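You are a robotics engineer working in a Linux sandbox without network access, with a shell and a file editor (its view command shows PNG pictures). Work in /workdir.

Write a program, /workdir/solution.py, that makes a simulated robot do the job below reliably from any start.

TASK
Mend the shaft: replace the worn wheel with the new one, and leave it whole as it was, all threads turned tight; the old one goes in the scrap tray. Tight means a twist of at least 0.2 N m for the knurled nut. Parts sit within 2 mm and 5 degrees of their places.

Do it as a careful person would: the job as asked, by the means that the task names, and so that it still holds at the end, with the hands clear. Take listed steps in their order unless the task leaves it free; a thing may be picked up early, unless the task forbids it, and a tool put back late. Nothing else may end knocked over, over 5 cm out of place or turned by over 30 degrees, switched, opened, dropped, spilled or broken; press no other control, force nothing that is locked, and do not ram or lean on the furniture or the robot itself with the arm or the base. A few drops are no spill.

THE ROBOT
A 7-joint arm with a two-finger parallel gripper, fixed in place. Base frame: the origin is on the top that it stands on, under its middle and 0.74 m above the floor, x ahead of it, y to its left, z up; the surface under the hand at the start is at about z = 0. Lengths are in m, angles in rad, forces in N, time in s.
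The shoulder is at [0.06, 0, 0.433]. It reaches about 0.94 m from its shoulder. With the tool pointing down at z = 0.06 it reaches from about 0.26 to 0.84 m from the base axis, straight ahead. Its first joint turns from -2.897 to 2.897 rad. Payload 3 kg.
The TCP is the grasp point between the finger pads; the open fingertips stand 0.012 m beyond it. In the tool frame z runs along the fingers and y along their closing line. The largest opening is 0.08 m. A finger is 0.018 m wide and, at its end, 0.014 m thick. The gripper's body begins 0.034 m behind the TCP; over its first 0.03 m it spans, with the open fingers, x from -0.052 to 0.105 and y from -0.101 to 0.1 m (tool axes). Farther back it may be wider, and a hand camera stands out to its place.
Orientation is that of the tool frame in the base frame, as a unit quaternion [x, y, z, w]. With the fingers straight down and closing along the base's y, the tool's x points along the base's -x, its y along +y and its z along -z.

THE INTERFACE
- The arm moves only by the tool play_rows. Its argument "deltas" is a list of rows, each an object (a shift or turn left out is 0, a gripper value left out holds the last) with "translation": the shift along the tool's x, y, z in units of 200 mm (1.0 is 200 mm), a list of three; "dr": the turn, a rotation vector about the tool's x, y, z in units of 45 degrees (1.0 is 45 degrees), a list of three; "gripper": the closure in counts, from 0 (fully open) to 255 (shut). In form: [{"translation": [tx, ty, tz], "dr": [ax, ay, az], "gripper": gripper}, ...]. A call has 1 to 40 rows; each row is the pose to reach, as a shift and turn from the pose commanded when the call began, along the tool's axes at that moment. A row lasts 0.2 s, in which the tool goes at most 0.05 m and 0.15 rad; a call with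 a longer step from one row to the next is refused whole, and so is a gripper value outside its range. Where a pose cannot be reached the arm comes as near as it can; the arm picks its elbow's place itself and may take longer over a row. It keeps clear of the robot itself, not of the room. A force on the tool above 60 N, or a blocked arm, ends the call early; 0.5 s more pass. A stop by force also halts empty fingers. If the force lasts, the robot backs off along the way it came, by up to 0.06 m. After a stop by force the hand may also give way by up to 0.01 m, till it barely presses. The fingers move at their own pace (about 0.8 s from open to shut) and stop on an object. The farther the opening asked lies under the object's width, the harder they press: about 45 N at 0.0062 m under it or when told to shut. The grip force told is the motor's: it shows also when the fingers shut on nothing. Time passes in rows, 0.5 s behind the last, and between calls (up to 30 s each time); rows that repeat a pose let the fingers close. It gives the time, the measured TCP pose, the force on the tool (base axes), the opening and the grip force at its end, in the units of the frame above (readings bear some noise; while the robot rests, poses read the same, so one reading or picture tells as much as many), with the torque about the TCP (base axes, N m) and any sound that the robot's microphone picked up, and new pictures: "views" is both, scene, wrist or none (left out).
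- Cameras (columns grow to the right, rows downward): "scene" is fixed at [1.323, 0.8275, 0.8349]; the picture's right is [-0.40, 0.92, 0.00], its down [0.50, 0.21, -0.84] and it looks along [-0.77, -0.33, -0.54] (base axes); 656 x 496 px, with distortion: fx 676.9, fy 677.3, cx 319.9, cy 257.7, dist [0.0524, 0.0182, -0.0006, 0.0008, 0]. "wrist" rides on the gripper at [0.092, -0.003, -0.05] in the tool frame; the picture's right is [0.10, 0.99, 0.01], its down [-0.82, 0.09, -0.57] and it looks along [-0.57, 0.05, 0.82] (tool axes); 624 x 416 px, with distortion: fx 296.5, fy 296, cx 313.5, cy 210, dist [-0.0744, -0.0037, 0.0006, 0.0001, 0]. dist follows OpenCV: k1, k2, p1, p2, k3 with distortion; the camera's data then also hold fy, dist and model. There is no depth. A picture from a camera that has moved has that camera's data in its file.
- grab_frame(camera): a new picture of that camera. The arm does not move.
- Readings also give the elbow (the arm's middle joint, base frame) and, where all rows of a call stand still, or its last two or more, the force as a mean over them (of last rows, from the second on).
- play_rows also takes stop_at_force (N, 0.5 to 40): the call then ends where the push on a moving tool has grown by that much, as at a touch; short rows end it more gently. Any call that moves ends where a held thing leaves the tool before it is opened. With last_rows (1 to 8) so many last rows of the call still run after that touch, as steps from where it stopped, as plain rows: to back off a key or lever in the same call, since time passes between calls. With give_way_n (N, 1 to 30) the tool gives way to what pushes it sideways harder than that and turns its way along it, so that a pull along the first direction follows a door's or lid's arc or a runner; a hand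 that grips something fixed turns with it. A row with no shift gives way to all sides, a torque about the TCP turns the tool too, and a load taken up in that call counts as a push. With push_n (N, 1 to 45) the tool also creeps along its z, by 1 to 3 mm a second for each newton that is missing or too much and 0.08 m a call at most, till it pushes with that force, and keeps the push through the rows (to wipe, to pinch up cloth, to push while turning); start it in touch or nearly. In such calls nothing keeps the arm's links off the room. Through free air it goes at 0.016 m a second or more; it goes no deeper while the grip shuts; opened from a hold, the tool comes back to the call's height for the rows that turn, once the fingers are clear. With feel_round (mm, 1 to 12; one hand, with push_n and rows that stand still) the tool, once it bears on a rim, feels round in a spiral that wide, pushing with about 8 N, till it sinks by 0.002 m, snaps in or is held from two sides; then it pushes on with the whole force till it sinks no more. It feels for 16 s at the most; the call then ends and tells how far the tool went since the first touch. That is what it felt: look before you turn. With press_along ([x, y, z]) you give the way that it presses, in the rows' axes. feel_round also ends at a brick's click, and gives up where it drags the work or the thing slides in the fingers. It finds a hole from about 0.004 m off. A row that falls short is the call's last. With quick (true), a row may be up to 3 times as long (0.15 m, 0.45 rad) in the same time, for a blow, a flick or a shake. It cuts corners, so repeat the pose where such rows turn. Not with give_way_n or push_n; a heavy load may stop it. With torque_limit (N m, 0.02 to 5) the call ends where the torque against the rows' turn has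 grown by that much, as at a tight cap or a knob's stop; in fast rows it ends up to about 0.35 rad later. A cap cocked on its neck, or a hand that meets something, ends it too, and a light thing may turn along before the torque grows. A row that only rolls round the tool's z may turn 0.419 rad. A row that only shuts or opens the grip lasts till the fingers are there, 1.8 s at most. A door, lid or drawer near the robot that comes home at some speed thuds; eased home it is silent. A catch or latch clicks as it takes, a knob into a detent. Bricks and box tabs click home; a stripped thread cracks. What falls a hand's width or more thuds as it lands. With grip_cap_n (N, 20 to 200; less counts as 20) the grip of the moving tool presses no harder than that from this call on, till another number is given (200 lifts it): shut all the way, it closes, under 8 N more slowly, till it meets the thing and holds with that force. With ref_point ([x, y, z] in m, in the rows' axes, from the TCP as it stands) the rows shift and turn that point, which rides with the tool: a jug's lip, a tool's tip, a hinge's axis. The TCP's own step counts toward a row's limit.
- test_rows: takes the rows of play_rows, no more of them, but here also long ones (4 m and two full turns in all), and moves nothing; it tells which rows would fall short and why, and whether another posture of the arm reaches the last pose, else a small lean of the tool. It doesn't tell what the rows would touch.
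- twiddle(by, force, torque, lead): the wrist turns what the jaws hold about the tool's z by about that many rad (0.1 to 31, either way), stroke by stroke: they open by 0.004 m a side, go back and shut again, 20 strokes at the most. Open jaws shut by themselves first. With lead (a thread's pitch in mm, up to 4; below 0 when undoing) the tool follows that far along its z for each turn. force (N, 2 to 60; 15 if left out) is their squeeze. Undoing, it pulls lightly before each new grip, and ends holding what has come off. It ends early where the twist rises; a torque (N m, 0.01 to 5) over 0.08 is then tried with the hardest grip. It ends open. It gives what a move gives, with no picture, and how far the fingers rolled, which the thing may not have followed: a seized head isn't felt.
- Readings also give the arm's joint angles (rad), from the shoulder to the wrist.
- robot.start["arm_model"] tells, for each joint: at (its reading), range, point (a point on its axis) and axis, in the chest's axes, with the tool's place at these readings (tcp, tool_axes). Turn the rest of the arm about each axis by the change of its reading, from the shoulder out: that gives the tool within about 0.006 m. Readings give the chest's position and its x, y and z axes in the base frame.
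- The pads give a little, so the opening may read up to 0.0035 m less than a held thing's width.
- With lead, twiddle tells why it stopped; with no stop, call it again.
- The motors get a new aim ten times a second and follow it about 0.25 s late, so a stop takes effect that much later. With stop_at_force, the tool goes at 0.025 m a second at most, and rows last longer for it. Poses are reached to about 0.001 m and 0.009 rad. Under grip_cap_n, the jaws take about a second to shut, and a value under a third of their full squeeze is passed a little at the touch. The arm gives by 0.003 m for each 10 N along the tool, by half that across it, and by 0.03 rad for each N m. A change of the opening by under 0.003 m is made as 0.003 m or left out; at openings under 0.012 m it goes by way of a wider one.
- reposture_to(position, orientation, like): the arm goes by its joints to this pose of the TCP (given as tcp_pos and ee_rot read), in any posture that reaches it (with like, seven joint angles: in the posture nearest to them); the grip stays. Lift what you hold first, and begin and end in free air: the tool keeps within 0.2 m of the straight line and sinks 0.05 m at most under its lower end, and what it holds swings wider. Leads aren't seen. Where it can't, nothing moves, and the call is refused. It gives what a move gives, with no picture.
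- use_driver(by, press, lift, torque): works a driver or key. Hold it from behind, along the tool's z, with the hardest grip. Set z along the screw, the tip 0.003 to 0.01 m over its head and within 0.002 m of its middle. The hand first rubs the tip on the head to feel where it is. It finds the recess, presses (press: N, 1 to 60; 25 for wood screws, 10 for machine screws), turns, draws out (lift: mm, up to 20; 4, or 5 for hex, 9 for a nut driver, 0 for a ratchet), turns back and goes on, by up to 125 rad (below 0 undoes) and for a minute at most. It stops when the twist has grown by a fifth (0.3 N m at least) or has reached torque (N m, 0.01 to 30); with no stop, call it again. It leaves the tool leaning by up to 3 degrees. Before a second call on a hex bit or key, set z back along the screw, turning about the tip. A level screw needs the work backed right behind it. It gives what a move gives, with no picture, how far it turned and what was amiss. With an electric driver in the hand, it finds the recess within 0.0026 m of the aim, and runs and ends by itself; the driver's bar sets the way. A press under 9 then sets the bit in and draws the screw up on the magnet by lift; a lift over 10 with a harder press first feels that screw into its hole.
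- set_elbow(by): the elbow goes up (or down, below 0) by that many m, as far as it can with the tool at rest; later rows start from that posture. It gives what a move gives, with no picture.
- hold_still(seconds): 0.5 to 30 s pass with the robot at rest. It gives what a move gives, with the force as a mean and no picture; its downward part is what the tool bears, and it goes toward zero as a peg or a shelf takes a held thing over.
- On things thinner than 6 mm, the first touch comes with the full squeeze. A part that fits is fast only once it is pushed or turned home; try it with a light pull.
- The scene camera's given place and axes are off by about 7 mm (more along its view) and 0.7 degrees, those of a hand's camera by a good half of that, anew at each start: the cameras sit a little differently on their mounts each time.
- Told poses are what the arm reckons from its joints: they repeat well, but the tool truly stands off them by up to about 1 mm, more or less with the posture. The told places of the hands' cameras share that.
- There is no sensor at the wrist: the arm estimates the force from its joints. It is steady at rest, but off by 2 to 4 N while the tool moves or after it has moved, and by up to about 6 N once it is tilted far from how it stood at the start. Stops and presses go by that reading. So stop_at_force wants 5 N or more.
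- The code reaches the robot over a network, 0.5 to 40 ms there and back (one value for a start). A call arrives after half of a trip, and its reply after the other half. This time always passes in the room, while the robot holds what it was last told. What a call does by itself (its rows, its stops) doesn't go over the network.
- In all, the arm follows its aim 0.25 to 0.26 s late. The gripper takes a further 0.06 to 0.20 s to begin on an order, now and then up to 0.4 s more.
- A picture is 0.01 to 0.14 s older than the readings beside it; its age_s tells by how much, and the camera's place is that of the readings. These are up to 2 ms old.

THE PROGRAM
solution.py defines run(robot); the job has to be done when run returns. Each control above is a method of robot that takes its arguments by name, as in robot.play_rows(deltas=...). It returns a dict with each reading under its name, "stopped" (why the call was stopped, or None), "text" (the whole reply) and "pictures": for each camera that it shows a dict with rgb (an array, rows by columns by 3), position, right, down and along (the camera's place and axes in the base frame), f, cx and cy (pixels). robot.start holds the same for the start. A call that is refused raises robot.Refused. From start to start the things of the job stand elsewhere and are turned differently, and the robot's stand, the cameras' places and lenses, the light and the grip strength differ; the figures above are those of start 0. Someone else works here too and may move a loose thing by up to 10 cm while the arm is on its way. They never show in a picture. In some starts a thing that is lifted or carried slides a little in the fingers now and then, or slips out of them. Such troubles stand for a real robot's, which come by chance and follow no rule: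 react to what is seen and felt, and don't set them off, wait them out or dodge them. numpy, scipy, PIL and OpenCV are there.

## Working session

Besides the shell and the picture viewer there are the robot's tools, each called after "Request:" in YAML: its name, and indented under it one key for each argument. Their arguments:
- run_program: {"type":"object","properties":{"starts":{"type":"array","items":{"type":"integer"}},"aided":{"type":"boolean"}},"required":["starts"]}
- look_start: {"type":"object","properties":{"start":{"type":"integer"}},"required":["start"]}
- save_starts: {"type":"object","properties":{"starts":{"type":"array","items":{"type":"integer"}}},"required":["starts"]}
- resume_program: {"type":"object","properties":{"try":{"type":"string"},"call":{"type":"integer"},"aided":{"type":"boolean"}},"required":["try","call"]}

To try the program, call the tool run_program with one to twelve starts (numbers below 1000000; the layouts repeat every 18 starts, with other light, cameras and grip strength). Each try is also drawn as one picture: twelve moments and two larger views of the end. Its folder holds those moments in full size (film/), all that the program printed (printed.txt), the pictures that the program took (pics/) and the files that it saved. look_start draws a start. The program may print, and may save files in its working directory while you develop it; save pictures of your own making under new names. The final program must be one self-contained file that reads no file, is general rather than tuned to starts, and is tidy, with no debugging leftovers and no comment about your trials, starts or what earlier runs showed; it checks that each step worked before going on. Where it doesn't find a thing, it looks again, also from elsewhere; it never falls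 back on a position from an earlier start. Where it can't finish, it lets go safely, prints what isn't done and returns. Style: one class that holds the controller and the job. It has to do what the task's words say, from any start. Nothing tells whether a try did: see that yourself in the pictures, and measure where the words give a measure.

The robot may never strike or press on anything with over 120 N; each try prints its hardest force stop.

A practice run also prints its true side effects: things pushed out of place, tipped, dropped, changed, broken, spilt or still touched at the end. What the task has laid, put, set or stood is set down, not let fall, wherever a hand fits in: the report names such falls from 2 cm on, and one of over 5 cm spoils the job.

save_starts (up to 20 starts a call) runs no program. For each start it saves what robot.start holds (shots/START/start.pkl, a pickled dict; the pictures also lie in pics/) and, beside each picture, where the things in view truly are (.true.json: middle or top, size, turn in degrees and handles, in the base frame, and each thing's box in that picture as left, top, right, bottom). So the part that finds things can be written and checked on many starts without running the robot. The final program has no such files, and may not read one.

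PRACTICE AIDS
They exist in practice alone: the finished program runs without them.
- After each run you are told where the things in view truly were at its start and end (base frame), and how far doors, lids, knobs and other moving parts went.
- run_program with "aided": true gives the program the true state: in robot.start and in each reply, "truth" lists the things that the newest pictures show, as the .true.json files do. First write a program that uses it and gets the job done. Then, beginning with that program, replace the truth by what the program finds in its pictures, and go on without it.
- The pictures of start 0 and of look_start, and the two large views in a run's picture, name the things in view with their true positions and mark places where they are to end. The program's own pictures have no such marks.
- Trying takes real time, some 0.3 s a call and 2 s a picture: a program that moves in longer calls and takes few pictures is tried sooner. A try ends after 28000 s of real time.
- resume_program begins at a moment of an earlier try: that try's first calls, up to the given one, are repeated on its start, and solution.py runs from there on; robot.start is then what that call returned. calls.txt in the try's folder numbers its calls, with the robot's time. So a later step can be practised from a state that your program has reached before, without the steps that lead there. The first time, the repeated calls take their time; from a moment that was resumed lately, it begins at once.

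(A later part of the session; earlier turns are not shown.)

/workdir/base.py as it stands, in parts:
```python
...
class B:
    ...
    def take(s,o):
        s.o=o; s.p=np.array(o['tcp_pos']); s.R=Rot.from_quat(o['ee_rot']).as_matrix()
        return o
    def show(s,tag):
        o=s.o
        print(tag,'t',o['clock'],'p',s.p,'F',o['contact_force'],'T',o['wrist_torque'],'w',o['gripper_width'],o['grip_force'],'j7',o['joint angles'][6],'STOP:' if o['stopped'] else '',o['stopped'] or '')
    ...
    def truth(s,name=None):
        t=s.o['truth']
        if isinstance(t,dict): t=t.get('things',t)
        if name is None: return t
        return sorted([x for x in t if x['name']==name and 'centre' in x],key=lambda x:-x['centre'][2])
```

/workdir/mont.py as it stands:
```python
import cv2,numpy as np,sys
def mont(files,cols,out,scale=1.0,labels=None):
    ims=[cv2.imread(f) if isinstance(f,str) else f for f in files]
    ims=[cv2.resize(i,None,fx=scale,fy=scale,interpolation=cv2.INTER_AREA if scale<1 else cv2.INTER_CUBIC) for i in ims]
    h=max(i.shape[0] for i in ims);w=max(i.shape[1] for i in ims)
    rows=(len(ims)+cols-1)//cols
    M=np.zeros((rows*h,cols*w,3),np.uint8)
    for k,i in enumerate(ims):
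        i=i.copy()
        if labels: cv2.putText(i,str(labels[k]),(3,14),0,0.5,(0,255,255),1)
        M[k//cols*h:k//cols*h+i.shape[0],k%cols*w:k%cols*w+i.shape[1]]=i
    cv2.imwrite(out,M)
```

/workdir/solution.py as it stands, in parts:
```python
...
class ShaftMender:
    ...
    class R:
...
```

```bash
cd /workdir && cat src/40_find.py; cat base.py; cat lg.sh; cat util.py
```

```text
    # ---------------------------------------------------------- finding things

    def spot_shaft(self, views, middle, reach, step):
        places = self.grid(middle, reach, step)
        distance = np.linalg.norm((places - self.shoulder)[:, :2], axis=1)
        places = places[(distance > 0.2) & (distance < 0.9) & (places[:, 0] > -0.2)]
        return self.best_place(views, self.layers(self.stack, nut_gap=0.002),
                               (self.PLATE[1], "green"), places)

    def fit_shaft(self, views):
        """Fits the shaft's place and size and the camera's mount to near and far views from all round.

        Returns how well the model fits.
        """
        lift = 0.1 * self.UP
        marks = [self.project(view, self.spot_shaft([view], self.axis, 0.03, 0.001)[0][None] + lift)
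                 for view in views]

        def misses(v):
            off = [self.project(view, v[None, :3] + lift, np.r_[v[3:], 0, 0, 0]) - mark
                   for view, mark in zip(views, marks)]
            return np.r_[np.ravel(off) / 2, v[2:] / [0.01, 0.004, 0.004, 0.004]]

        def model(v):
            return self.layers(self.stack, v[3], v[4])[3:], v[:3], np.eye(3), v[5:]

        rough = least_squares(misses, np.r_[self.axis, self.table, self.mount[:3]], x_scale=0.001).x
        spread = np.array([0.01, 0.01, 0.01, 0.04, 0.004] + [0.005] * 3 + [0.008] * 3)
        values, quality = self.fit_rims(views, model, np.r_[rough[:3], self.scale, 0.002, rough[3:], 0, 0, 0],
                                        spread, (6, 5, 4, 3, 3, 2, 2, 2))
        self.axis, self.table, self.scale, self.mount = values[:2], values[2], values[3], values[5:]
        return quality

    def fit_plate(self, views):
        """The turn of the shaft's green plate."""
        def greenness(yaw, grow):
            plate = self.scale * self.PLATE
            points = self.outline(self.axis, yaw, plate + grow, [self.table + plate[2]])
            seen = [self.sample(view["tones"], self.project(view, points[None]))[0][self.in_sight(view, points)]
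                    for view in views]
            return -np.mean(np.clip(np.vstack(seen)[:, 1], -1, 0.1) + np.vstack(seen)[:, 0])

        return max(np.radians(np.arange(0, 180, 3)), key=lambda a: greenness(a, -0.004) - greenness(a, 0.005))

    def rays(self, view, pixels):
        (fx, fy), (cx, cy) = view["focal"], view["middle"]
        flat = cv2.undistortPointsIter(np.array(pixels, float)[:, None],
                                       np.array([[fx, 0, cx], [0, fy, cy], [0, 0, 1]]), view["dist"],
                                       None, None, (cv2.TERM_CRITERIA_COUNT, 40, 0))[:, 0]
        rays = np.c_[flat, np.ones(len(flat))] @ self.camera(view)[1]
        return rays / np.linalg.norm(rays, axis=1)[:, None]

    def textured_points(self, views):
        """Points in space, from features that two views share."""
        sift, found, points = cv2.SIFT_create(contrastThreshold=0.015), [], [np.zeros((0, 3))]
        for view in views:
            grey = view["rgb"].mean(2)
            keys, codes = sift.detectAndCompute(np.uint8(np.clip(grey * 110 / grey.mean(), 0, 255)), None)
            if len(keys) > 2:
                found.append((self.camera(view)[0], self.rays(view, [key.pt for key in keys]), codes))
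        for k, (eye_a, rays_a, codes_a) in enumerate(found):
            for eye_b, rays_b, codes_b in found[:k]:
                for first, second in cv2.BFMatcher().knnMatch(codes_a, codes_b, k=2):
                    a, b = rays_a[first.queryIdx], rays_b[first.trainIdx]
                    if first.distance < 0.85 * second.distance and a @ b < 0.995:
                        s, t = np.linalg.lstsq(np.c_[a, -b], eye_b - eye_a, rcond=None)[0]
                        if min(s, t) > 0.15 and np.linalg.norm(eye_a + s * a - eye_b - t * b) < 0.005:
                            points.append((eye_a + s * a + eye_b + t * b)[None] / 2)
        return np.vstack(points)

    def find_leaflet(self, views):
        """Points on the leaning leaflet and its stand, found by its print; None if it is not seen."""
        points = self.textured_points(views) - np.r_[self.axis, self.table]
        points = points[(points[:, 2] > 0.035) & (points[:, 2] < self.LEAFLET_HEIGHT)
                        & (np.linalg.norm(points[:, :2], axis=1) < 0.65)]
        best, yaw, feet = np.zeros(len(points), bool), 0.0, np.arange(0.04, 0.45, 0.004)
        for angle in np.radians(np.arange(0, 360, 1.0)):
            foot = points @ self.heading(angle) - self.LEAFLET_LEAN * points[:, 2]
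            on_face = np.abs(foot - feet[:, None]) < 0.008
            if on_face.sum(1).max() > best.sum():
                best, yaw = on_face[np.argmax(on_face.sum(1))], angle
        if best.sum() < 25:
            return None
        back, along = self.heading(yaw), self.heading(yaw + np.pi / 2)
        foot = np.median(points[best] @ back - self.LEAFLET_LEAN * points[best, 2])
        run = np.sort(points[best] @ along)
        run = max(np.split(run, np.flatnonzero(np.diff(run) > 0.07) + 1), key=len)
        margin = max(0.03, 0.40 - np.ptp(run))
        profile = [(foot + self.LEAFLET_LEAN * z, z) for z in np.linspace(0, self.LEAFLET_HEIGHT, 20)]
        profile += [(foot + 0.2 - 0.18 * z, z) for z in np.linspace(0, self.LEAFLET_HEIGHT, 8)]
        return np.r_[self.axis, self.table] + np.array(
            [u * along + v * back + z * self.UP
             for u in np.linspace(run[0] - margin, run[-1] + margin, 28) for v, z in profile])

    def top_view(self, view, points):
        """The picture's tones, against the table's, on a square grid of points, and which are seen."""
        side = int(round(np.sqrt(len(points))))
        tones = self.sample(view["tones"], self.project(view, points.reshape(side, side, 3)))
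        return tones - self.table_tone(view), self.in_sight(view, points).reshape(side, side)

    def behind_shaft(self, view, points):
        column = [(0.0, self.scale * self.STUD[1] + 0.01, 0.031, None, [])]
        return ~self.uncovered(points - self.seat([]), self.camera(view)[0] - points, column)

    def find_tray(self, views, middle, reach):
        """The red tray's middle, yaw and half sizes; None if no whole tray is seen."""
        step = 0.002
        points = self.grid(middle, reach, step)
        votes = 0.0
        for view in views:
            rim, seen = self.top_view(view, points + self.TRAY_RIM * self.UP)
            foot, foot_seen = self.top_view(view, points + self.TRAY_FLOOR * self.UP)
            seen &= ~self.behind_shaft(view, points + self.TRAY_RIM * self.UP).reshape(seen.shape)
            foot_seen &= ~self.behind_shaft(view, points).reshape(seen.shape)
            votes = votes + seen * np.where((rim[..., 1] > 0.4) & ((foot[..., 1] > 0.25) | ~foot_seen), 1.0, -1.1)
        red = cv2.morphologyEx(np.uint8(votes > 0), cv2.MORPH_CLOSE, np.ones((5, 5), np.uint8))
        red = cv2.morphologyEx(red, cv2.MORPH_OPEN, np.ones((3, 3), np.uint8))
        contours = cv2.findContours(red, cv2.RETR_EXTERNAL, cv2.CHAIN_APPROX_SIMPLE)[0]
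        for contour in sorted(contours, key=cv2.contourArea, reverse=True):
            centre, sides, angle = cv2.minAreaRect(contour)
            half = (np.array(sides) + 1) * step / 2
            if (0.04 < half.min() < 0.075 and 0.065 < half.max() < 0.11
                    and cv2.contourArea(contour) > 0.7 * np.prod(sides)):
                return points[0, :2] + np.array(centre) * step, np.radians(angle), half
        return None

    def find_bare_table(self, views):
        """Places round the shaft that have nothing but plain table top within 6 cm."""
        step = 0.005
        points = self.grid(self.axis, 0.45, step)
        votes = 0.0
        for view in views:
            tones, seen = self.top_view(view, points)
            tones = cv2.blur(tones, (2, 2))
            change = cv2.morphologyEx(tones, cv2.MORPH_GRADIENT, np.ones((3, 3), np.uint8))
            plain = (np.linalg.norm(tones[..., 1:], axis=2) < 0.13) & (np.linalg.norm(change, axis=2) < 0.13)
            votes = votes + seen * np.where(plain & (tones[..., 0] > -0.35), 1.0, -0.9)
        stand = self.within(points, self.STAND.mean(0), 0.0, np.ptp(self.STAND, axis=0) / 2)
        free = (votes > 0) & ~stand.reshape(votes.shape)
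        room = cv2.distanceTransform(np.pad(np.uint8(free), 1), cv2.DIST_L2, 5)[1:-1, 1:-1]
        return points.reshape(*room.shape, 3)[::4, ::4][room[::4, ::4] * step > 0.06]


    def within(self, points, middle, yaw, half):
        """Which points lie over a level rectangle."""
        local = (points[..., :2] - middle) @ np.array([[np.cos(yaw), -np.sin(yaw)], [np.sin(yaw), np.cos(yaw)]])
        return np.all(np.abs(local) < half[:2], axis=-1)

    def on_axis(self, place):
        return np.linalg.norm(place[:2] - self.axis) < 0.015

    def resting_places(self, name, middle, reach, step):
        """A square grid of places on the table, plate or tray, and which of them a ring can have."""
        places = self.grid(middle, reach, step)
        places[self.within(places, self.axis, self.plate_yaw, self.scale * self.PLATE), 2] += self.PLATE[2]
        if self.tray is not None:
            places[self.within(places, *self.tray), 2] += self.TRAY_FLOOR
        taken = [self.axis] + [place[:2] for other, place in self.loose.items() if other != name]
        return places, np.linalg.norm(places[:, None, :2] - taken, axis=2).min(1) > 0.02

    def spot_ring(self, views, name, middle, reach, step):
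        """The place at which the views show a loose ring best, and how well (up to 1)."""
        places, possible = self.resting_places(name, middle, reach, step)
        side = int(round(np.sqrt(len(places))))
        total, count = np.zeros(len(places)), np.zeros(len(places))
        for view in views:
            tops = places + self.size(name)[1] * self.UP
            seen = self.in_sight(view, tops) & ~self.behind_shaft(view, tops)
            score = np.zeros(len(places))
            if seen.any():
                score[seen] = self.hue_match(view, name, places[seen])
            likely = possible & (score > 0.4)
            score[~likely] = 0
            if likely.any():
                score[likely] *= self.roundness(view, name, places[likely])
            nearby = cv2.dilate(score.reshape(side, side), np.ones((3, 3), np.uint8)).ravel()
            total += np.maximum(0.9 * nearby + 0.1 * score, 0) ** 2 * seen
            count += seen
        score = np.sqrt(total / np.maximum(count, 1.0 if len(views) == 1 else 1.5))
        return places[np.argmax(score)], score.max()

    def fit_ring(self, view, name, place, spread):
        """A ring's exact place and its axis, fitted to its rims, and how well they fit."""
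        def model(v):
            return self.layers([name]), place + v[:3], cv2.Rodrigues(np.r_[v[3:], 0.0])[0], self.mount

        values, quality = self.fit_rims([view], model, np.zeros(5), np.array(spread), (4, 3, 2, 2))
        return place + values[:3], model(values)[2][:, 2], quality

    def ring_in_hand(self):
        """The held ring's place from the TCP, and its tilt about the closing line."""
        view, name = self.look(), self.held
        ahead = np.cross(self.UP, self.rot[:, 1])
        shifts = np.mgrid[-0.014:0.0141:0.001, -0.001:0.0011:0.001, -0.009:0.0091:0.0015].reshape(3, -1).T
        places = self.pos - self.grip_point(np.zeros(3), self.rot) + shifts @ [ahead, self.rot[:, 1], self.UP]
        score = self.roundness(view, name, places) - 20 * shifts[:, 2] ** 2
        place, axis, quality = self.fit_ring(view, name, places[np.argmax(score)], [0.004] * 3 + [0.1] * 2)
        self.require(score.max() > 0.35, f"the {name} is not seen in the fingers")
        return place - self.pos, np.arcsin(axis @ ahead), score.max(), quality

    def ring_on_shaft(self, view, name, below):
        """How high over the rings below it the view shows a ring on the shaft; None if it doesn't."""
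        seat = self.seat(below)
        gaps = np.arange(-0.003, self.tip() - seat[2] + 0.002, 0.0005)
        places = seat + np.outer(gaps, self.UP)
        score = self.roundness(view, name, places) * self.hue_match(view, name, places)
        self.last_score = score.max()
        if score.max() < 0.4:
            return None
        spread = [0.0003, 0.0003, 0.003, 0.01, 0.01]
        return self.fit_ring(view, name, places[np.argmax(score)], spread)[0][2] - seat[2]
import numpy as np, pickle, time
from scipy.spatial.transform import Rotation as Rot
np.set_printoptions(precision=4,suppress=True,linewidth=160)
UP=np.array([0,0,1.])
def ori(yaw,tilt=0.):
    h=np.array([np.cos(yaw),np.sin(yaw),0])
    x=np.cos(tilt)*h+np.sin(tilt)*UP; z=np.sin(tilt)*h-np.cos(tilt)*UP
    return np.c_[x,np.cross(z,x),z]
class B:
    def __init__(s,robot):
        s.r=robot; s.take(robot.start); s.n=0
    def take(s,o):
        s.o=o; s.p=np.array(o['tcp_pos']); s.R=Rot.from_quat(o['ee_rot']).as_matrix()
        return o
    def show(s,tag):
        o=s.o
        print(tag,'t',o['clock'],'p',s.p,'F',o['contact_force'],'T',o['wrist_torque'],'w',o['gripper_width'],o['grip_force'],'j7',o['joint angles'][6],'STOP:' if o['stopped'] else '',o['stopped'] or '')
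    def move(s,p,R=None,step=.04,views=None,hold=0,**kw):
        R=s.R if R is None else R
        d=s.R.T@(np.array(p)-s.p); w=Rot.from_matrix(s.R.T@R).as_rotvec()
        n=min(40-hold,int(max(np.linalg.norm(d)/step,np.linalg.norm(w)/.14))+1)
        rows=[dict(translation=list(d*k/n/.2),dr=list(w*k/n/(np.pi/4))) for k in list(range(1,n+1))+[n]*hold]
        if views: kw['views']=views
        s.take(s.r.play_rows(deltas=rows,**kw))
        s.err=(s.p-p)*1000, Rot.from_matrix(s.R@R.T).as_rotvec()*1000
        return s.o
    def grip(s,w,**kw):
        return s.take(s.r.play_rows(deltas=[dict(gripper=int(round(255*(1-w/.08))))],**kw))
    def truth(s,name=None):
        t=s.o['truth']
        if isinstance(t,dict): t=t.get('things',t)
        if name is None: return t
        return sorted([x for x in t if x['name']==name and 'centre' in x],key=lambda x:-x['centre'][2])
# brief log: lg.sh run [pattern-from]
grep -vE "^      #[0-9]+ (play_rows|grab_frame).*[] ] +$|^      pic|grab_frame|stance_at|= persist" runs/$1/log.txt | sed -E 's/STOP: stopped in row ([0-9]+): the force on the tool changed.*/FSTOP\1/; s/\[view( view)*\]/V/; s/arr\(3, 3\)/R/g; s/  +/ /g; s/\{.stop_at_force.: ([0-9]+)\}/f\1/; s/\[boss pulley[a-z ]*\]//; s/play_rows/p/' | cut -c1-${2:-200}
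import cv2,numpy as np,json,pickle,glob,os
from scipy.spatial.transform import Rotation as R
from mont import mont
np.set_printoptions(precision=4,suppress=True,linewidth=160)
def proj(c,P):
    P=np.atleast_2d(P)-np.array(c['position'])
    M=np.array([c['right'],c['down'],c['along']])
    q=P@M.T
    x,y=q[:,0]/q[:,2],q[:,1]/q[:,2]
    k1,k2,p1,p2,k3=c['dist']
    r=x*x+y*y
    g=1+k1*r+k2*r*r+k3*r**3
    return np.c_[c['f']*(x*g+2*p1*x*y+p2*(r+2*x*x))+c['cx'],c['fy']*(y*g+p1*(r+2*y*y)+2*p2*x*y)+c['cy']]
def start(s): return pickle.load(open(f'shots/{s}/start.pkl','rb'))
def truth(s):
    out={}
    for cam in('scene','wrist'):
        for x in json.load(open(f'shots/{s}/pics/000_{cam}.true.json'))['things']:
            if 'centre' in x:
                n=x['name']
                if n=='brass spacer' and x['centre'][2]<.065: n='low spacer'
                out[n]=x
            else: out['traytop']=x
    return out
def ortho(c,centre,half,res,z,yaw=0):
    a=np.arange(-half,half,res); X,Y=np.meshgrid(a,-a)
    P=np.c_[centre[0]+np.cos(yaw)*X.ravel()-np.sin(yaw)*Y.ravel(),centre[1]+np.sin(yaw)*X.ravel()+np.cos(yaw)*Y.ravel(),np.full(X.size,z)]
    u=proj(c,P).reshape(*X.shape,2).astype(np.float32)
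    return cv2.remap(np.ascontiguousarray(c['rgb'][:,:,::-1]),u,None,cv2.INTER_CUBIC)
def layout(s):
    out={}
    for k in range(s%18,80,18): out={**truth(k),**out}
    return out
class Fake:
    def __init__(s,k): s.start=start(k if k<80 else k%18)
def world(s):
    from solution import ShaftMender
    m=ShaftMender(Fake(s)); T=layout(s)
    m.axis=np.array(T['worn wheel']['centre'][:2])
    w=T['new wheel']; m.table=w['foot_top_z'][0]; m.loose['new wheel']=np.r_[w['centre'][:2],m.table]
    m.plate_yaw=np.radians(T['worn wheel']['yaw'])
    t=T['traytop']; m.tray=(np.array(t['top'][:2]),np.radians(t['yaw']),np.array(t['size'][:2])/2+.006)
    if 'leaflet' in T:
        l=T['leaflet']; y=np.radians(l['yaw']); a,n=m.heading(y),m.heading(y+np.pi/2)
        f=np.r_[l['centre'][:2],m.table]-n*l['size'][1]/2
        m.leaflet=np.array([f+a*u+(n*.52+m.UP)*z for u in np.linspace(-.23,.23,30) for z in np.linspace(0,.285,20)])
    return m
from PIL import Image
def load(f):
    c=json.load(open(f[:-4]+'.json')); c={k:np.array(v) if isinstance(v,list) else v for k,v in c.items()}
    c['rgb']=np.array(Image.open(f).convert('RGB')); return c
def pics(run,cam='wrist'): return [load(f) for f in sorted(glob.glob(f'runs/{run}/pics/*_{cam}.png'))]
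```

```bash
cd /workdir && ls runs | tail -20; sh lg.sh 016_start10 220 | grep -n "fit bearing" | head; sh lg.sh 016_start10 220 | sed -n '/persist \[fit bearing/,$p' | head -90
```

```text
011_start10
011_start12
011_start2
011_start3
011_start4
011_start5
011_start6
011_start7
011_start8
011_start9
012_start1
012_start4
013_start1
013_start4
014_start4
015_start4
016_start10
016_start2
016_start7
016_start8
128:>> persist [fit bearing]
>> persist [fit bearing]
>> pick_up [bearing 0.7854]
 = spot_ring [V bearing [ 0.6137 0.1278 -0.0034] 0.0150 0.0015] -> [[ 0.6152 0.1293 -0.0034] 0.6938] 0.0s 
 = fit_ring [view bearing [ 0.6152 0.1293 -0.0034] [0.0030 0.0030 0.0003 0.0100 0.0100]] -> [[ 0.6151 0.1292 -0.0034] [-0.0004 -0.0002 1. ] 0.3878] 0.0s 
>> grasp [bearing [ 0.6151 0.1292 -0.0034] R]
>> lower_over_shaft [bearing 0.0862 0.0050]
 TRUTH ball bearing [0.489, 0.197] [0.14, 0.151] 0
 = fit_ring [view bearing [0.4893 0.1973 0.1376] [0.0040 0.0040 0.0040 0.1000 0.1000]] -> [[0.4896 0.1974 0.1382] [-0.0131 -0.0038 0.9999] 0.6707] 0.0s 
 = ring_in_hand [] -> [[ 0.0029 0.0013 -0.0205] 0.0135 0.7473 0.6707] 0.1s ring at [0.4896 0.1974 0.1382]
 #200 p 20 f10 t 484.4 [0.4835, 0.1943, 0.1214] F [0.6, 1.4, -4.4] w 0.0385 38.5 j [ 0.15 0.77 0.3 1.83 -0.2 1.37 0.15] FSTOP14
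 TRUTH ball bearing [0.485, 0.196] [0.109, 0.121] 1
 = fit_ring [view bearing [0.4858 0.1948 0.1085] [0.0040 0.0040 0.0040 0.1000 0.1000]] -> [[0.4858 0.1953 0.1081] [-0.036 -0.0082 0.9993] 0.6996] 0.0s 
 = ring_in_hand [] -> [[ 0.003 0.0008 -0.02 ] 0.0362 0.7645 0.6996] 0.1s ring at [0.4858 0.1953 0.1081]
 #204 p 10 f10 t 487.6 [0.4838, 0.1945, 0.1212] F [-0.9, 1.1, -3.0] w 0.0385 37.7 j [ 0.15 0.78 0.3 1.83 -0.2 1.37 0.15] FSTOP4
 TRUTH ball bearing [0.486, 0.196] [0.109, 0.121] 1
 = fit_ring [view bearing [0.4869 0.1962 0.1057] [0.0040 0.0040 0.0040 0.1000 0.1000]] -> [[0.4863 0.1959 0.1081] [-0.0253 -0.0133 0.9996] 0.7349] 0.0s 
 = ring_in_hand [] -> [[ 0.0029 0.0013 -0.0202] 0.0285 0.7765 0.7349] 0.1s ring at [0.4863 0.1959 0.1081]
 #208 p 10 f10 t 490.8 [0.4836, 0.1941, 0.1207] F [-1.0, 1.6, -6.4] w 0.0385 37.4 j [ 0.15 0.78 0.3 1.83 -0.2 1.37 0.14] FSTOP4
 TRUTH ball bearing [0.486, 0.195] [0.109, 0.121] 1
 = fit_ring [view bearing [0.486 0.195 0.1084] [0.0040 0.0040 0.0040 0.1000 0.1000]] -> [[0.4864 0.1952 0.1083] [-0.0429 -0.0059 0.9991] 0.6739] 0.0s 
 = ring_in_hand [] -> [[ 0.003 0.0014 -0.0197] 0.0415 0.7398 0.6739] 0.1s ring at [0.4864 0.1952 0.1083]
 #212 p 10 f10 t 494.1 [0.484, 0.1945, 0.1201] F [-0.6, 0.8, -5.2] w 0.0385 37.7 j [ 0.15 0.78 0.3 1.82 -0.2 1.37 0.14] FSTOP5
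 TRUTH ball bearing [0.486, 0.196] [0.108, 0.12] 1
 = fit_ring [view bearing [0.4863 0.1957 0.1064] [0.0040 0.0040 0.0040 0.1000 0.1000]] -> [[0.4865 0.1958 0.1074] [-0.0413 -0.0127 0.9991] 0.7186] 0.0s 
 = ring_in_hand [] -> [[ 0.0028 0.0013 -0.0201] 0.0429 0.7839 0.7186] 0.1s ring at [0.4865 0.1958 0.1074]
 #216 p 9 f10 t 497.2 [0.4838, 0.1943, 0.1213] F [-1.6, -0.2, -7.2] w 0.0385 37.8 j [ 0.15 0.77 0.3 1.83 -0.19 1.37 0.14] FSTOP3
 TRUTH ball bearing [0.485, 0.196] [0.109, 0.122] 1
 = fit_ring [view bearing [0.4869 0.1963 0.1062] [0.0040 0.0040 0.0040 0.1000 0.1000]] -> [[0.4864 0.1961 0.1087] [-0.0244 -0.0198 0.9995] 0.7107] 0.0s 
 = ring_in_hand [] -> [[ 0.003 0.0014 -0.0201] 0.0305 0.7583 0.7107] 0.1s ring at [0.4864 0.1961 0.1087]
 #220 p 10 f10 t 500.4 [0.4835, 0.1946, 0.1217] F [0.6, 1.1, -4.4] w 0.0385 37.7 j [ 0.15 0.77 0.3 1.83 -0.19 1.37 0.14] FSTOP4
 TRUTH ball bearing [0.485, 0.196] [0.109, 0.121] 1
 = fit_ring [view bearing [0.486 0.1957 0.1084] [0.0040 0.0040 0.0040 0.1000 0.1000]] -> [[0.4861 0.1957 0.1084] [-0.024 -0.0092 0.9997] 0.6808] 0.0s 
 = ring_in_hand [] -> [[ 0.0027 0.0012 -0.0196] 0.0256 0.7476 0.6808] 0.1s ring at [0.4861 0.1957 0.1084]
 #224 p 10 f10 t 503.5 [0.4839, 0.1947, 0.1226] F [-0.4, -0.5, -1.1] w 0.0385 37.6 j [ 0.16 0.77 0.3 1.83 -0.19 1.37 0.14] FSTOP4
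 XX lower_over_shaft the bearing does not go on
>> take_stock []
 TRUTH ball bearing [0.424, 0.025] [0.374, 0.404] 21
 TRUTH ball bearing [0.501, 0.125] [0.37, 0.412] 38
 TRUTH ball bearing [0.441, 0.254] [0.371, 0.413] 38
 TRUTH ball bearing [0.315, 0.26] [0.374, 0.404] 21
 = spot_ring [V nut [ 0.2662 0.2251 -0.0034] 0.0090 0.0030] -> [[ 0.2662 0.2251 -0.0034] 0.8633] 0.1s 
 = spot_ring [V collar [ 0.5754 0.0454 -0.0035] 0.0090 0.0030] -> [[ 0.5754 0.0484 -0.0034] 0.6137] 0.0s 
 = spot_ring [V worn wheel [0.6926 0.2957 0.0004] 0.0090 0.0030] -> [[0.6926 0.2987 0.0006] 0.7412] 0.0s 
 TRUTH ball bearing [0.347, 0.225] [0.374, 0.404] 21
 TRUTH ball bearing [0.354, 0.351] [0.37, 0.412] 38
 TRUTH ball bearing [0.231, 0.426] [0.372, 0.413] 38
 TRUTH ball bearing [0.125, 0.362] [0.375, 0.404] 21
 = find_tray [V [0.3008 0.4011 0.4329] 0.5500] -> [[0.69 0.2987] 0.2606 [0.0842 0.0536]] 2.4s 
>> park [0.7854]
>> set_down [[ 0.4952 0.0851 -0.0034] R]
 #246 p 10 f7 t 535.5 [0.4952, 0.0835, 0.0142] F [0.1, 0.3, 2.8] w 0.0376 34.7 j [-0.22 0.81 0.21 2.26 1.77 0.62 0.08] FSTOP6
 TRUTH ball bearing [0.494, 0.077] [-0.006, 0.005] 0
 = spot_ring [V bearing [ 0.4952 0.0851 -0.0034] 0.0150 0.0015] -> [[ 0.4952 0.0821 -0.0034] 0.6992] 0.0s 
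 = fit_ring [view bearing [ 0.4952 0.0821 -0.0034] [0.0030 0.0030 0.0003 0.0100 0.0100]] -> [[ 0.4951 0.0816 -0.0034] [0.0002 0.0002 1. ] 0.4299] 0.0s 
>> pick_up [bearing 0.7854]
 = spot_ring [V bearing [ 0.4951 0.0816 -0.0034] 0.0150 0.0015] -> [[ 0.4951 0.0816 -0.0034] 0.7244] 0.0s 
 = fit_ring [view bearing [ 0.4951 0.0816 -0.0034] [0.0030 0.0030 0.0003 0.0100 0.0100]] -> [[ 0.4952 0.0815 -0.0034] [0.0003 0.0002 1. ] 0.3741] 0.0s 
>> grasp [bearing [ 0.4952 0.0815 -0.0034] R]
>> lower_over_shaft [bearing 0.0862 0.0050]
 TRUTH ball bearing [0.49, 0.198] [0.14, 0.151] 0
 = fit_ring [view bearing [0.4901 0.198 0.1378] [0.0040 0.0040 0.0040 0.1000 0.1000]] -> [[0.4905 0.198 0.1382] [-0.0093 -0.0108 0.9999] 0.6559] 0.0s 
 = ring_in_hand [] -> [[ 0.003 0.0012 -0.0207] 0.0129 0.7444 0.6559] 0.1s ring at [0.4905 0.198 0.1382]
 #262 p 20 f10 t 560.6 [0.4835, 0.1944, 0.1213] F [-2.4, 1.8, -3.9] w 0.038 38.1 j [ 0.2 0.76 0.24 1.83 -0.16 1.36 0.12] FSTOP14
 TRUTH ball bearing [0.486, 0.196] [0.109, 0.121] 0
 = fit_ring [view bearing [0.4862 0.1959 0.1071] [0.0040 0.0040 0.0040 0.1000 0.1000]] -> [[0.4862 0.1962 0.108 ] [-0.0209 -0.0121 0.9997] 0.6232] 0.0s 
 = ring_in_hand [] -> [[ 0.0026 0.0015 -0.0202] 0.0240 0.7507 0.6232] 0.1s ring at [0.4862 0.1962 0.108 ]
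 #266 p 10 f10 t 563.8 [0.4839, 0.1941, 0.1218] F [-3.6, -0.1, -1.6] w 0.038 37.8 j [ 0.2 0.76 0.24 1.83 -0.15 1.37 0.12] FSTOP4
 TRUTH ball bearing [0.487, 0.196] [0.11, 0.121] 0
 = fit_ring [view bearing [0.487 0.1957 0.1078] [0.0040 0.0040 0.0040 0.1000 0.1000]] -> [[0.4873 0.1959 0.1084] [-0.0112 -0.0132 0.9999] 0.6845] 0.0s 
 = ring_in_hand [] -> [[ 0.0029 0.0014 -0.0205] 0.0156 0.7710 0.6845] 0.1s ring at [0.4873 0.1959 0.1084]
 #270 p 10 f10 t 567.0 [0.483, 0.1943, 0.123] F [-0.6, -0.3, 0.2] w 0.038 37.9 j [ 0.2 0.76 0.24 1.83 -0.15 1.36 0.12] FSTOP4
 TRUTH ball bearing [0.485, 0.196] [0.109, 0.121] 0
 = fit_ring [view bearing [0.4852 0.1953 0.1087] [0.0040 0.0040 0.0040 0.1000 0.1000]] -> [[0.4856 0.1957 0.108 ] [-0.0325 -0.007 0.9994] 0.6269] 0.0s 
 = ring_in_hand [] -> [[ 0.003 0.0016 -0.0203] 0.0325 0.7848 0.6269] 0.1s ring at [0.4856 0.1957 0.108 ]
 #274 p 10 f10 t 570.3 [0.4838, 0.1943, 0.1203] F [-0.2, 0.8, -5.5] w 0.038 37.7 j [ 0.2 0.77 0.24 1.83 -0.15 1.36 0.12] FSTOP5
 TRUTH ball bearing [0.486, 0.196] [0.109, 0.12] 0
 = fit_ring [view bearing [0.4865 0.1955 0.1068] [0.0040 0.0040 0.0040 0.1000 0.1000]] -> [[0.4866 0.1959 0.1074] [-0.0235 -0.0162 0.9996] 0.6666] 0.0s 
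 = ring_in_hand [] -> [[ 0.0027 0.0016 -0.0205] 0.0281 0.7727 0.6666] 0.1s ring at [0.4866 0.1959 0.1074]
 #278 p 9 f10 t 573.4 [0.4845, 0.1942, 0.1229] F [-2.0, 1.1, -0.7] w 0.0378 38.5 j [ 0.2 0.76 0.24 1.82 -0.15 1.37 0.12] FSTOP3
 TRUTH ball bearing [0.486, 0.196] [0.109, 0.121] 0
 = fit_ring [view bearing [0.4869 0.1955 0.1074] [0.0040 0.0040 0.0040 0.1000 0.1000]] -> [[0.4873 0.1956 0.1076] [-0.0182 -0.0129 0.9998] 0.6666] 0.0s 
 = ring_in_hand [] -> [[ 0.003 0.0013 -0.0209] 0.0220 0.7686 0.6666] 0.1s ring at [0.4873 0.1956 0.1076]
 #282 p 10 f10 t 576.6 [0.4833, 0.1942, 0.1221] F [0.6, -2.3, -3.8] w 0.0378 37.9 j [ 0.21 0.76 0.24 1.83 -0.15 1.37 0.12] FSTOP4
 TRUTH ball bearing [0.485, 0.196] [0.109, 0.121] 0
 = fit_ring [view bearing [0.4856 0.1956 0.1086] [0.0040 0.0040 0.0040 0.1000 0.1000]] -> [[0.486 0.1959 0.1078] [-0.0139 -0.0115 0.9998] 0.6782] 0.0s 
 = ring_in_hand [] -> [[ 0.003 0.0015 -0.0204] 0.0174 0.7546 0.6782] 0.1s ring at [0.486 0.1959 0.1078]
 #286 p 10 f10 t 580.0 [0.4841, 0.1942, 0.1204] F [-0.9, 0.1, -1.3] w 0.0378 38.0 j [ 0.21 0.77 0.24 1.82 -0.15 1.37 0.12] FSTOP5
 XX lower_over_shaft the bearing does not go on
>> take_stock []
 TRUTH ball bearing [0.424, 0.026] [0.375, 0.403] 20
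```

```bash
cd /workdir && grep -n "SHAFT" runs/016_start*/log.txt; grep -m12 TRUTH runs/016_start10/log.txt; sh lg.sh 016_start10 220 | sed -n '/persist \[fit new/,/persist \[fit bearing/p' | head -50; grep -n "#200 " runs/016_start10/log.txt
```

```text
runs/016_start10/log.txt:44:  SHAFT [0.4852 0.1951] table -0.0034 scale 0.972 [-0.0036 -0.003   0.0021  0.0063 -0.0036  0.0069]
runs/016_start2/log.txt:44:  SHAFT [ 0.2397 -0.3872] table -0.0025 scale 0.977 [-0.0024  0.0009 -0.0002  0.0043 -0.0063 -0.0007]
runs/016_start7/log.txt:44:  SHAFT [0.5989 0.4935] table -0.0012 scale 0.972 [-0.0016  0.0005  0.0062  0.0063  0.0013  0.0037]
runs/016_start8/log.txt:43:  SHAFT [0.4905 0.0538] table 0.0007 scale 1.023 [-0.0003 -0.0007 -0.0049  0.0041 -0.0021 -0.0003]
        TRUTH brass spacer-low [0.486, 0.196] [0.041, 0.055] 0
        TRUTH new wheel [0.549, 0.303] [-0.006, 0.011] 0
        TRUTH brass spacer [0.486, 0.196] [0.072, 0.085] 0
        TRUTH ball bearing [0.486, 0.196] [0.085, 0.096] 0
        TRUTH end collar [0.486, 0.196] [0.096, 0.108] 0
        TRUTH knurled nut [0.486, 0.196] [0.108, 0.122] 0
        TRUTH worn wheel [0.486, 0.196] [0.055, 0.072] 0
        TRUTH leaflet [0.399, 0.46] [-0.006, 0.275] 0
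        TRUTH scrap tray [0.696, 0.298] [-0.006, 0.022] 0
        TRUTH knurled nut [0.486, 0.196] [0.111, 0.125] 0
        TRUTH knurled nut [0.486, 0.196] [0.113, 0.127] 0
        TRUTH knurled nut [0.486, 0.196] [0.116, 0.13] 0
>> persist [fit new wheel]
>> pick_up [new wheel 0.7854]
 = spot_ring [V new wheel [ 0.5462 0.3011 -0.0034] 0.0150 0.0015] -> [[ 0.5462 0.3011 -0.0034] 0.7724] 0.0s 
 = fit_ring [view new wheel [ 0.5462 0.3011 -0.0034] [0.0030 0.0030 0.0003 0.0100 0.0100]] -> [[ 0.5465 0.3019 -0.0037] [0.0065 0.002 1. ] 0.4840] 0.0s 
>> grasp [new wheel [ 0.5465 0.3019 -0.0037] R]
>> park [0.7854]
>> set_down [[ 0.5752 -0.0749 -0.0034] R]
 #150 p 10 f7 t 395.6 [0.5752, -0.0746, 0.01] F [0.2, 0.9, 1.3] w 0.0522 37.8 j [-0.07 0.84 -0.04 2.14 0.19 0.16 0.38] FSTOP6
 TRUTH new wheel [0.577, -0.076] [-0.006, 0.011] 0
 = spot_ring [V new wheel [ 0.5752 -0.0749 -0.0034] 0.0150 0.0015] -> [[ 0.5737 -0.0749 -0.0034] 0.8145] 0.0s 
 = fit_ring [view new wheel [ 0.5737 -0.0749 -0.0034] [0.0030 0.0030 0.0003 0.0100 0.0100]] -> [[ 0.5746 -0.0746 -0.0037] [ 0.0086 -0.0062 0.9999] 0.5925] 0.0s 
>> pick_up [new wheel 0.7854]
 = spot_ring [V new wheel [ 0.5746 -0.0746 -0.0037] 0.0150 0.0015] -> [[ 0.5761 -0.0761 -0.0034] 0.8403] 0.0s 
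 = fit_ring [view new wheel [ 0.5761 -0.0761 -0.0034] [0.0030 0.0030 0.0003 0.0100 0.0100]] -> [[ 0.5763 -0.0761 -0.0036] [ 0.004 -0.0011 1. ] 0.6301] 0.0s 
>> grasp [new wheel [ 0.5763 -0.0761 -0.0036] R]
>> lower_over_shaft [new wheel 0.0563 0.0050]
 TRUTH new wheel [0.485, 0.196] [0.139, 0.156] 0
 = fit_ring [view new wheel [0.4854 0.1954 0.1375] [0.0040 0.0040 0.0040 0.1000 0.1000]] -> [[0.4851 0.1951 0.1394] [-0.0117 -0.0141 0.9998] 0.7166] 0.0s 
 = ring_in_hand [] -> [[-0.0013 -0.0008 -0.0192] 0.0165 0.8109 0.7166] 0.1s ring at [0.4851 0.1951 0.1394]
 #166 p 31 f10 t 422.8 [0.4871, 0.1959, 0.0739] F [-2.2, 1.1, 1.6] w 0.0511 38.4 j [ 0.26 0.87 0.18 1.76 -0.14 1.31 0.1 ] FSTOP31
 TRUTH new wheel [0.486, 0.196] [0.055, 0.072] 0
 = fit_ring [view new wheel [0.4852 0.1951 0.0533] [0.0003 0.0003 0.0030 0.0100 0.0100]] -> [[0.4852 0.1952 0.0545] [0.0002 0.0017 1. ] 0.6113] 0.0s 
 = ring_on_shaft [view new wheel ] -> -0.0018 0.1s 0.68 
>> persist [fit spacer]
>> pick_up [spacer 0.7854]
 = spot_ring [V spacer [ 0.4757 0.0647 -0.0035] 0.0150 0.0015] -> [[ 0.4757 0.0647 -0.0034] 0.7350] 0.0s 
 = fit_ring [view spacer [ 0.4757 0.0647 -0.0034] [0.0030 0.0030 0.0003 0.0100 0.0100]] -> [[ 0.4755 0.0646 -0.0035] [-0.0001 -0.0015 1. ] 0.5645] 0.0s 
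>> grasp [spacer [ 0.4755 0.0646 -0.0035] R]
>> lower_over_shaft [spacer 0.0731 0.0050]
 TRUTH brass spacer [0.484, 0.195] [0.139, 0.152] 0
 = fit_ring [view spacer [0.4834 0.1942 0.1399] [0.0040 0.0040 0.0040 0.1000 0.1000]] -> [[0.4843 0.1942 0.1396] [-0.0353 -0.0046 0.9994] 0.6879] 0.0s 
 = ring_in_hand [] -> [[-0.0019 -0.0013 -0.0184] 0.0340 0.7624 0.6879] 0.1s ring at [0.4843 0.1942 0.1396]
 #183 p 25 f10 t 454.4 [0.4876, 0.1965, 0.0907] F [-1.4, 0.0, 0.1] w 0.0304 38.7 j [ 0.23 0.84 0.22 1.78 -0.16 1.33 0.12] FSTOP25
 TRUTH brass spacer [0.486, 0.196] [0.072, 0.085] 0
 = fit_ring [view spacer [0.4852 0.1951 0.0701] [0.0003 0.0003 0.0030 0.0100 0.0100]] -> [[0.4852 0.1951 0.0709] [0.0003 0.0003 1. ] 0.5079] 0.0s 
 = ring_on_shaft [view spacer ] -> -0.0022 0.1s 0.45 
>> persist [fit bearing]
396:      #200 play_rows 20 {'stop_at_force': 10} t 484.4 [0.4835, 0.1943, 0.1214] F [0.6, 1.4, -4.4] w 0.0385 38.5 j [ 0.15  0.77  0.3   1.83 -0.2   1.37  0.15] STOP: stopped in row 14: the force on the tool changed by as much as was asked; the commanded pose now lies on the row's line, as far along as the tool got 
```

```bash
cd /workdir && for r in 016_start10 016_start2 016_start8 016_start7 013_start4; do echo == $r; awk '/>> grasp \[bearing/{f=1;c=0} f{print; c++; if(c>9){f=0; exit}}' runs/$r/log.txt | cut -c1-220; done
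```

```text
== 016_start10
>> grasp [bearing [0.4852 0.1951 0.0862] arr(3, 3)]
      #73 play_rows 1  t 262.0 [0.4874, 0.1963, 0.1599] F [-1.3, 1.5, -0.2] w 0.0526 0.1 j [ 0.2   0.69  0.25  1.84 -0.14  1.43  0.11]  
      #74 play_rows 12 {'stop_at_force': 10} t 264.9 [0.4872, 0.1961, 0.1023] F [-1.4, 0.6, -0.6] w 0.0526 0.1 j [ 0.22  0.81  0.23  1.79 -0.16  1.35  0.12]  
      #75 play_rows 2 {'grip_cap_n': 200} t 266.2 [0.4873, 0.1959, 0.1023] F [-1.4, 0.6, -0.4] w 0.0378 38.3 j [ 0.22  0.81  0.23  1.79 -0.16  1.35  0.12]  
      #76 play_rows 1  t 266.9 [0.4873, 0.1959, 0.1023] F [1.0, 1.8, -8.1] w 0.0378 37.5 j [ 0.22  0.81  0.23  1.8  -0.16  1.34  0.12]  
      #77 play_rows 13 {'stop_at_force': 25} t 270.0 [0.4873, 0.1961, 0.1655] F [-1.8, -1.0, -4.0] w 0.0378 37.9 j [ 0.2   0.68  0.25  1.84 -0.13  1.43  0.11]  
>> park []
  = stance_at [bearing [ 0.6152  0.1251 -0.0034] 0.7854] -> [2.0283 arr(3, 3)] 0.1s  swing -45 
>> set_down [[ 0.6152  0.1251 -0.0034] arr(3, 3)]
      #78 play_rows 15  t 273.6 [0.6176, 0.1247, 0.0614] F [-2.6, -0.3, -1.8] w 0.0378 38.2 j [-0.02  1.06  0.13  1.42  0.33  1.34  0.44]  
== 016_start2
>> grasp [bearing [ 0.2397 -0.3872  0.0875] arr(3, 3)]
      #120 play_rows 1  t 506.2 [0.2405, -0.3893, 0.1627] F [1.6, 0.4, -1.6] w 0.0528 0.2 j [-1.23  0.57  0.1   2.02 -0.05  1.34  0.04]  
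      #121 play_rows 12 {'stop_at_force': 10} t 509.1 [0.2409, -0.3889, 0.1044] F [1.3, 0.3, -0.6] w 0.0528 0.0 j [-1.22  0.71  0.08  1.97 -0.05  1.25  0.04]  
      #122 play_rows 2 {'grip_cap_n': 200} t 510.5 [0.2406, -0.3892, 0.1044] F [1.5, 0.9, -0.5] w 0.037 67.5 j [-1.22  0.71  0.08  1.97 -0.05  1.25  0.04]  
      #123 play_rows 1  t 511.2 [0.2406, -0.3892, 0.1044] F [2.8, -1.4, -8.2] w 0.037 68.1 j [-1.22  0.71  0.08  1.97 -0.05  1.25  0.04]  
      #124 play_rows 13 {'stop_at_force': 25} t 512.6 [0.2405, -0.3887, 0.112] F [0.6, 2.8, -11.7] w 0.037 67.4 j [-1.21  0.69  0.08  1.98 -0.05  1.26  0.04] STOP: stopped in row 4: the force on the tool changed by as mu
      #125 play_rows 1  t 513.3 [0.2405, -0.3887, 0.112] F [-0.7, 3.1, -4.8] w 0.037 67.3 j [-1.21  0.69  0.08  1.98 -0.05  1.26  0.04]  
      #126 play_rows 12 {'stop_at_force': 25} t 515.2 [0.242, -0.391, 0.1416] F [2.8, -0.6, -2.5] w 0.037 67.5 j [-1.21  0.63  0.08  1.99 -0.04  1.31  0.03] STOP: stopped in row 6: the force on the tool changed by as muc
      #127 play_rows 1  t 515.9 [0.2423, -0.391, 0.1337] F [0.7, 0.3, -1.2] w 0.037 67.4 j [-1.21  0.64  0.07  1.99 -0.04  1.3   0.03]  
      #128 play_rows 7 {'stop_at_force': 25} t 517.8 [0.2419, -0.3904, 0.1673] F [2.2, 0.2, -3.5] w 0.037 68.2 j [-1.21  0.57  0.07  2.01 -0.03  1.35  0.03]  
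== 016_start8
>> grasp [bearing [0.4905 0.0538 0.095 ] arr(3, 3)]
      #69 play_rows 1  t 238.2 [0.4919, 0.0546, 0.1721] F [-3.4, 0.3, -3.4] w 0.0545 0.1 j [-0.05  0.57  0.18  1.99 -0.09  1.37  0.07]  
      #70 play_rows 13 {'stop_at_force': 10} t 241.4 [0.4922, 0.0545, 0.1121] F [-3.7, 1.9, -1.1] w 0.0545 0.1 j [-0.03  0.71  0.16  1.95 -0.1   1.28  0.08]  
      #71 play_rows 2 {'grip_cap_n': 200} t 243.2 [0.4923, 0.0541, 0.1122] F [-3.9, 1.5, -1.9] w 0.0405 64.5 j [-0.03  0.71  0.16  1.95 -0.1   1.28  0.08]  
      #72 play_rows 1  t 243.9 [0.4923, 0.0541, 0.1122] F [-1.3, 1.8, -9.9] w 0.0405 65.1 j [-0.03  0.71  0.16  1.96 -0.1   1.27  0.08]  
      #73 play_rows 13 {'stop_at_force': 25} t 247.0 [0.4917, 0.054, 0.1775] F [-4.3, 0.1, -1.8] w 0.0405 64.1 j [-0.04  0.56  0.17  2.   -0.08  1.38  0.07]  
>> park []
  = stance_at [bearing [0.6005 0.1638 0.0007] 0.7854] -> [2.6842 arr(3, 3)] 0.1s  swing 30 
>> set_down [[0.6005 0.1638 0.0007] arr(3, 3)]
      #74 play_rows 12  t 250.1 [0.6019, 0.1659, 0.0664] F [-2.3, -0.4, -1.6] w 0.0405 63.7 j [ 0.25  1.1   0.2   1.32 -0.46  1.51 -0.19]  
== 016_start7
>> grasp [bearing [0.5989 0.4935 0.0884] arr(3, 3)]
      #87 play_rows 1  t 311.7 [0.5966, 0.4949, 0.1631] F [1.5, 0.2, 3.9] w 0.0534 0.0 j [ 1.13  0.96 -0.33  1.44 -0.71  0.85 -1.13]  
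      #88 play_rows 12 {'stop_at_force': 10} t 314.6 [0.5968, 0.4951, 0.1046] F [-0.4, -1.5, 3.0] w 0.0534 0.1 j [ 1.11  1.1  -0.32  1.36 -0.71  0.82 -1.08]  
      #89 play_rows 2 {'grip_cap_n': 200} t 316.4 [0.5968, 0.495, 0.1047] F [-0.1, -1.5, 3.2] w 0.0378 57.7 j [ 1.11  1.1  -0.32  1.36 -0.71  0.82 -1.08]  
      #90 play_rows 1  t 317.1 [0.5968, 0.495, 0.1047] F [3.3, 0.3, -1.5] w 0.0378 57.8 j [ 1.11  1.09 -0.32  1.36 -0.71  0.82 -1.08]  
      #91 play_rows 13 {'stop_at_force': 25} t 320.3 [0.5963, 0.4947, 0.1679] F [0.4, -0.9, 2.0] w 0.0378 57.6 j [ 1.12  0.95 -0.32  1.44 -0.72  0.86 -1.13]  
>> park []
  = stance_at [bearing [ 0.4689  0.4635 -0.0012] 0.7854] -> [0.5468 arr(3, 3)] 0.0s  swing -120 
  = stance_at [bearing [ 0.4489  0.4635 -0.0012] 0.7854] -> [0.9287 arr(3, 3)] 0.0s  swing -105 
  = stance_at [bearing [ 0.4289  0.4435 -0.0012] 0.7854] -> [1.0987 arr(3, 3)] 0.0s  swing -60 
== 013_start4
>> grasp [bearing [0.2141 0.4564 0.0837] arr(3, 3)]
      #78 play_rows 1  t 258.4 [0.2152, 0.4584, 0.1589] F [0.2, 0.8, 0.7] w 0.0534 0.0 j [ 0.92  0.74  0.36  1.77 -0.21  1.46  0.16]  
      #79 play_rows 12 {'stop_at_force': 10} t 261.4 [0.2148, 0.4591, 0.1003] F [0.5, 0.9, 0.6] w 0.0534 0.1 j [ 0.94  0.87  0.33  1.73 -0.24  1.39  0.17]  
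      #80 play_rows 2 {'grip_cap_n': 45} t 263.0 [0.215, 0.459, 0.1003] F [1.9, 0.2, 0.4] w 0.0389 47.0 j [ 0.94  0.87  0.33  1.73 -0.24  1.39  0.17]  
      #81 play_rows 1  t 263.7 [0.215, 0.4589, 0.1004] F [1.8, 2.5, -6.8] w 0.0389 46.9 j [ 0.94  0.87  0.33  1.73 -0.24  1.39  0.17]  
      #82 play_rows 13 {'stop_at_force': 25} t 266.8 [0.2148, 0.459, 0.1638] F [-0.2, -0.1, -0.8] w 0.0389 47.0 j [ 0.92  0.74  0.36  1.78 -0.2   1.47  0.16]  
>> park []
  = stance_at [bearing [ 0.0641  0.4664 -0.0071] 0.7854] -> [-inf None] 0.1s   
  = stance_at [bearing [ 0.0641  0.4464 -0.0071] 0.7854] -> [-inf None] 0.1s   
  = stance_at [bearing [ 0.0841  0.4664 -0.0071] 0.7854] -> [-inf None] 0.1s   
```

```bash
cd /workdir && cp solution.py /tmp/keep.py && cat base.py > solution.py && cat >> solution.py <<'E'
def run(robot):
    b=B(robot); b.show('start')
    p=b.p.copy()
    for z in np.arange(0.128,0.090,-0.002):
        b.r.play_rows
        d=np.array([0,0,z-(p[2])]); p[2]=z
        n=int(abs(d[2])/.004)+1
        b.take(robot.play_rows(deltas=[dict(translation=list(b.R.T@d*k/n/.2)) for k in list(range(1,n+1))+[n,n]]))
        b.show('%.3f'%z)
    b.take(robot.play_rows(deltas=[{}],views='wrist'))
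    print(b.truth('ball bearing'))
E
sed -n '/#19[5-9] /p' runs/016_start10/log.txt | cut -c1-150; sed -n '/#2\(4[89]\|5[0-4]\) /p' runs/016_start2/log.txt | cut -c1-150; grep -n "19[5-9]\|200" runs/016_start10/calls.txt | head
```

```text
      #195 play_rows 1  t 473.2 [0.6156, 0.1277, 0.0148] F [-1.4, 0.1, -0.7] w 0.0385 38.5 j [-0.17  1.01  0.24  1.77  0.84  0.79  0.6 ]  
      #196 play_rows 6 {'stop_at_force': 25} t 475.0 [0.6151, 0.1275, 0.0428] F [-0.7, -0.7, -2.9] w 0.0385 37.1 j [-0.17  0.94  0.24  1.82  0.84  0.8
      #197 play_rows 23  t 480.2 [0.4867, 0.1961, 0.1587] F [-2.5, 0.2, -0.4] w 0.0385 38.1 j [ 0.14  0.7   0.32  1.84 -0.18  1.43  0.14]  
      #198 grab_frame 
      #199 play_rows 1  t 481.0 [0.4826, 0.1935, 0.1564] F [-2.4, 0.5, -0.9] w 0.0385 37.3 j [ 0.13  0.7   0.32  1.86 -0.18  1.42  0.14]  
      #248 play_rows 1  t 734.1 [0.2263, -0.5603, 0.0163] F [0.6, -0.9, 0.1] w 0.037 67.7 j [-0.91  1.03 -0.22  1.71 -0.83  0.82 -0.63]  
      #249 play_rows 6 {'stop_at_force': 25} t 735.9 [0.2267, -0.5604, 0.0447] F [2.1, -3.0, -0.6] w 0.037 67.7 j [-0.9   0.96 -0.22  1.77 -0.82  0.84
      #250 play_rows 20  t 740.5 [0.2409, -0.3887, 0.1599] F [0.2, -1.8, -1.0] w 0.037 67.9 j [-0.98  0.58 -0.16  2.01  0.08  1.34 -0.06]  
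      #251 grab_frame 
      #252 play_rows 1  t 741.4 [0.24, -0.3898, 0.1578] F [1.0, -0.5, -0.6] w 0.037 68.1 j [-0.98  0.59 -0.16  2.01  0.08  1.33 -0.07]  
      #253 play_rows 22 {'stop_at_force': 10} t 745.2 [0.241, -0.3897, 0.1186] F [0.2, -2.3, -6.5] w 0.037 67.5 j [-0.98  0.68 -0.16  1.98  0.1   1.27
      #254 play_rows 3  t 746.3 [0.2409, -0.3898, 0.1262] F [1.2, 0.2, -2.1] w 0.037 67.7 j [-0.98  0.66 -0.16  1.99  0.1   1.28 -0.07]  
195:195 473.2 s play_rows
196:196 475.0 s play_rows
197:197 480.2 s play_rows
198:198 480.2 s grab_frame
199:199 481.0 s play_rows
200:200 484.4 s play_rows
```

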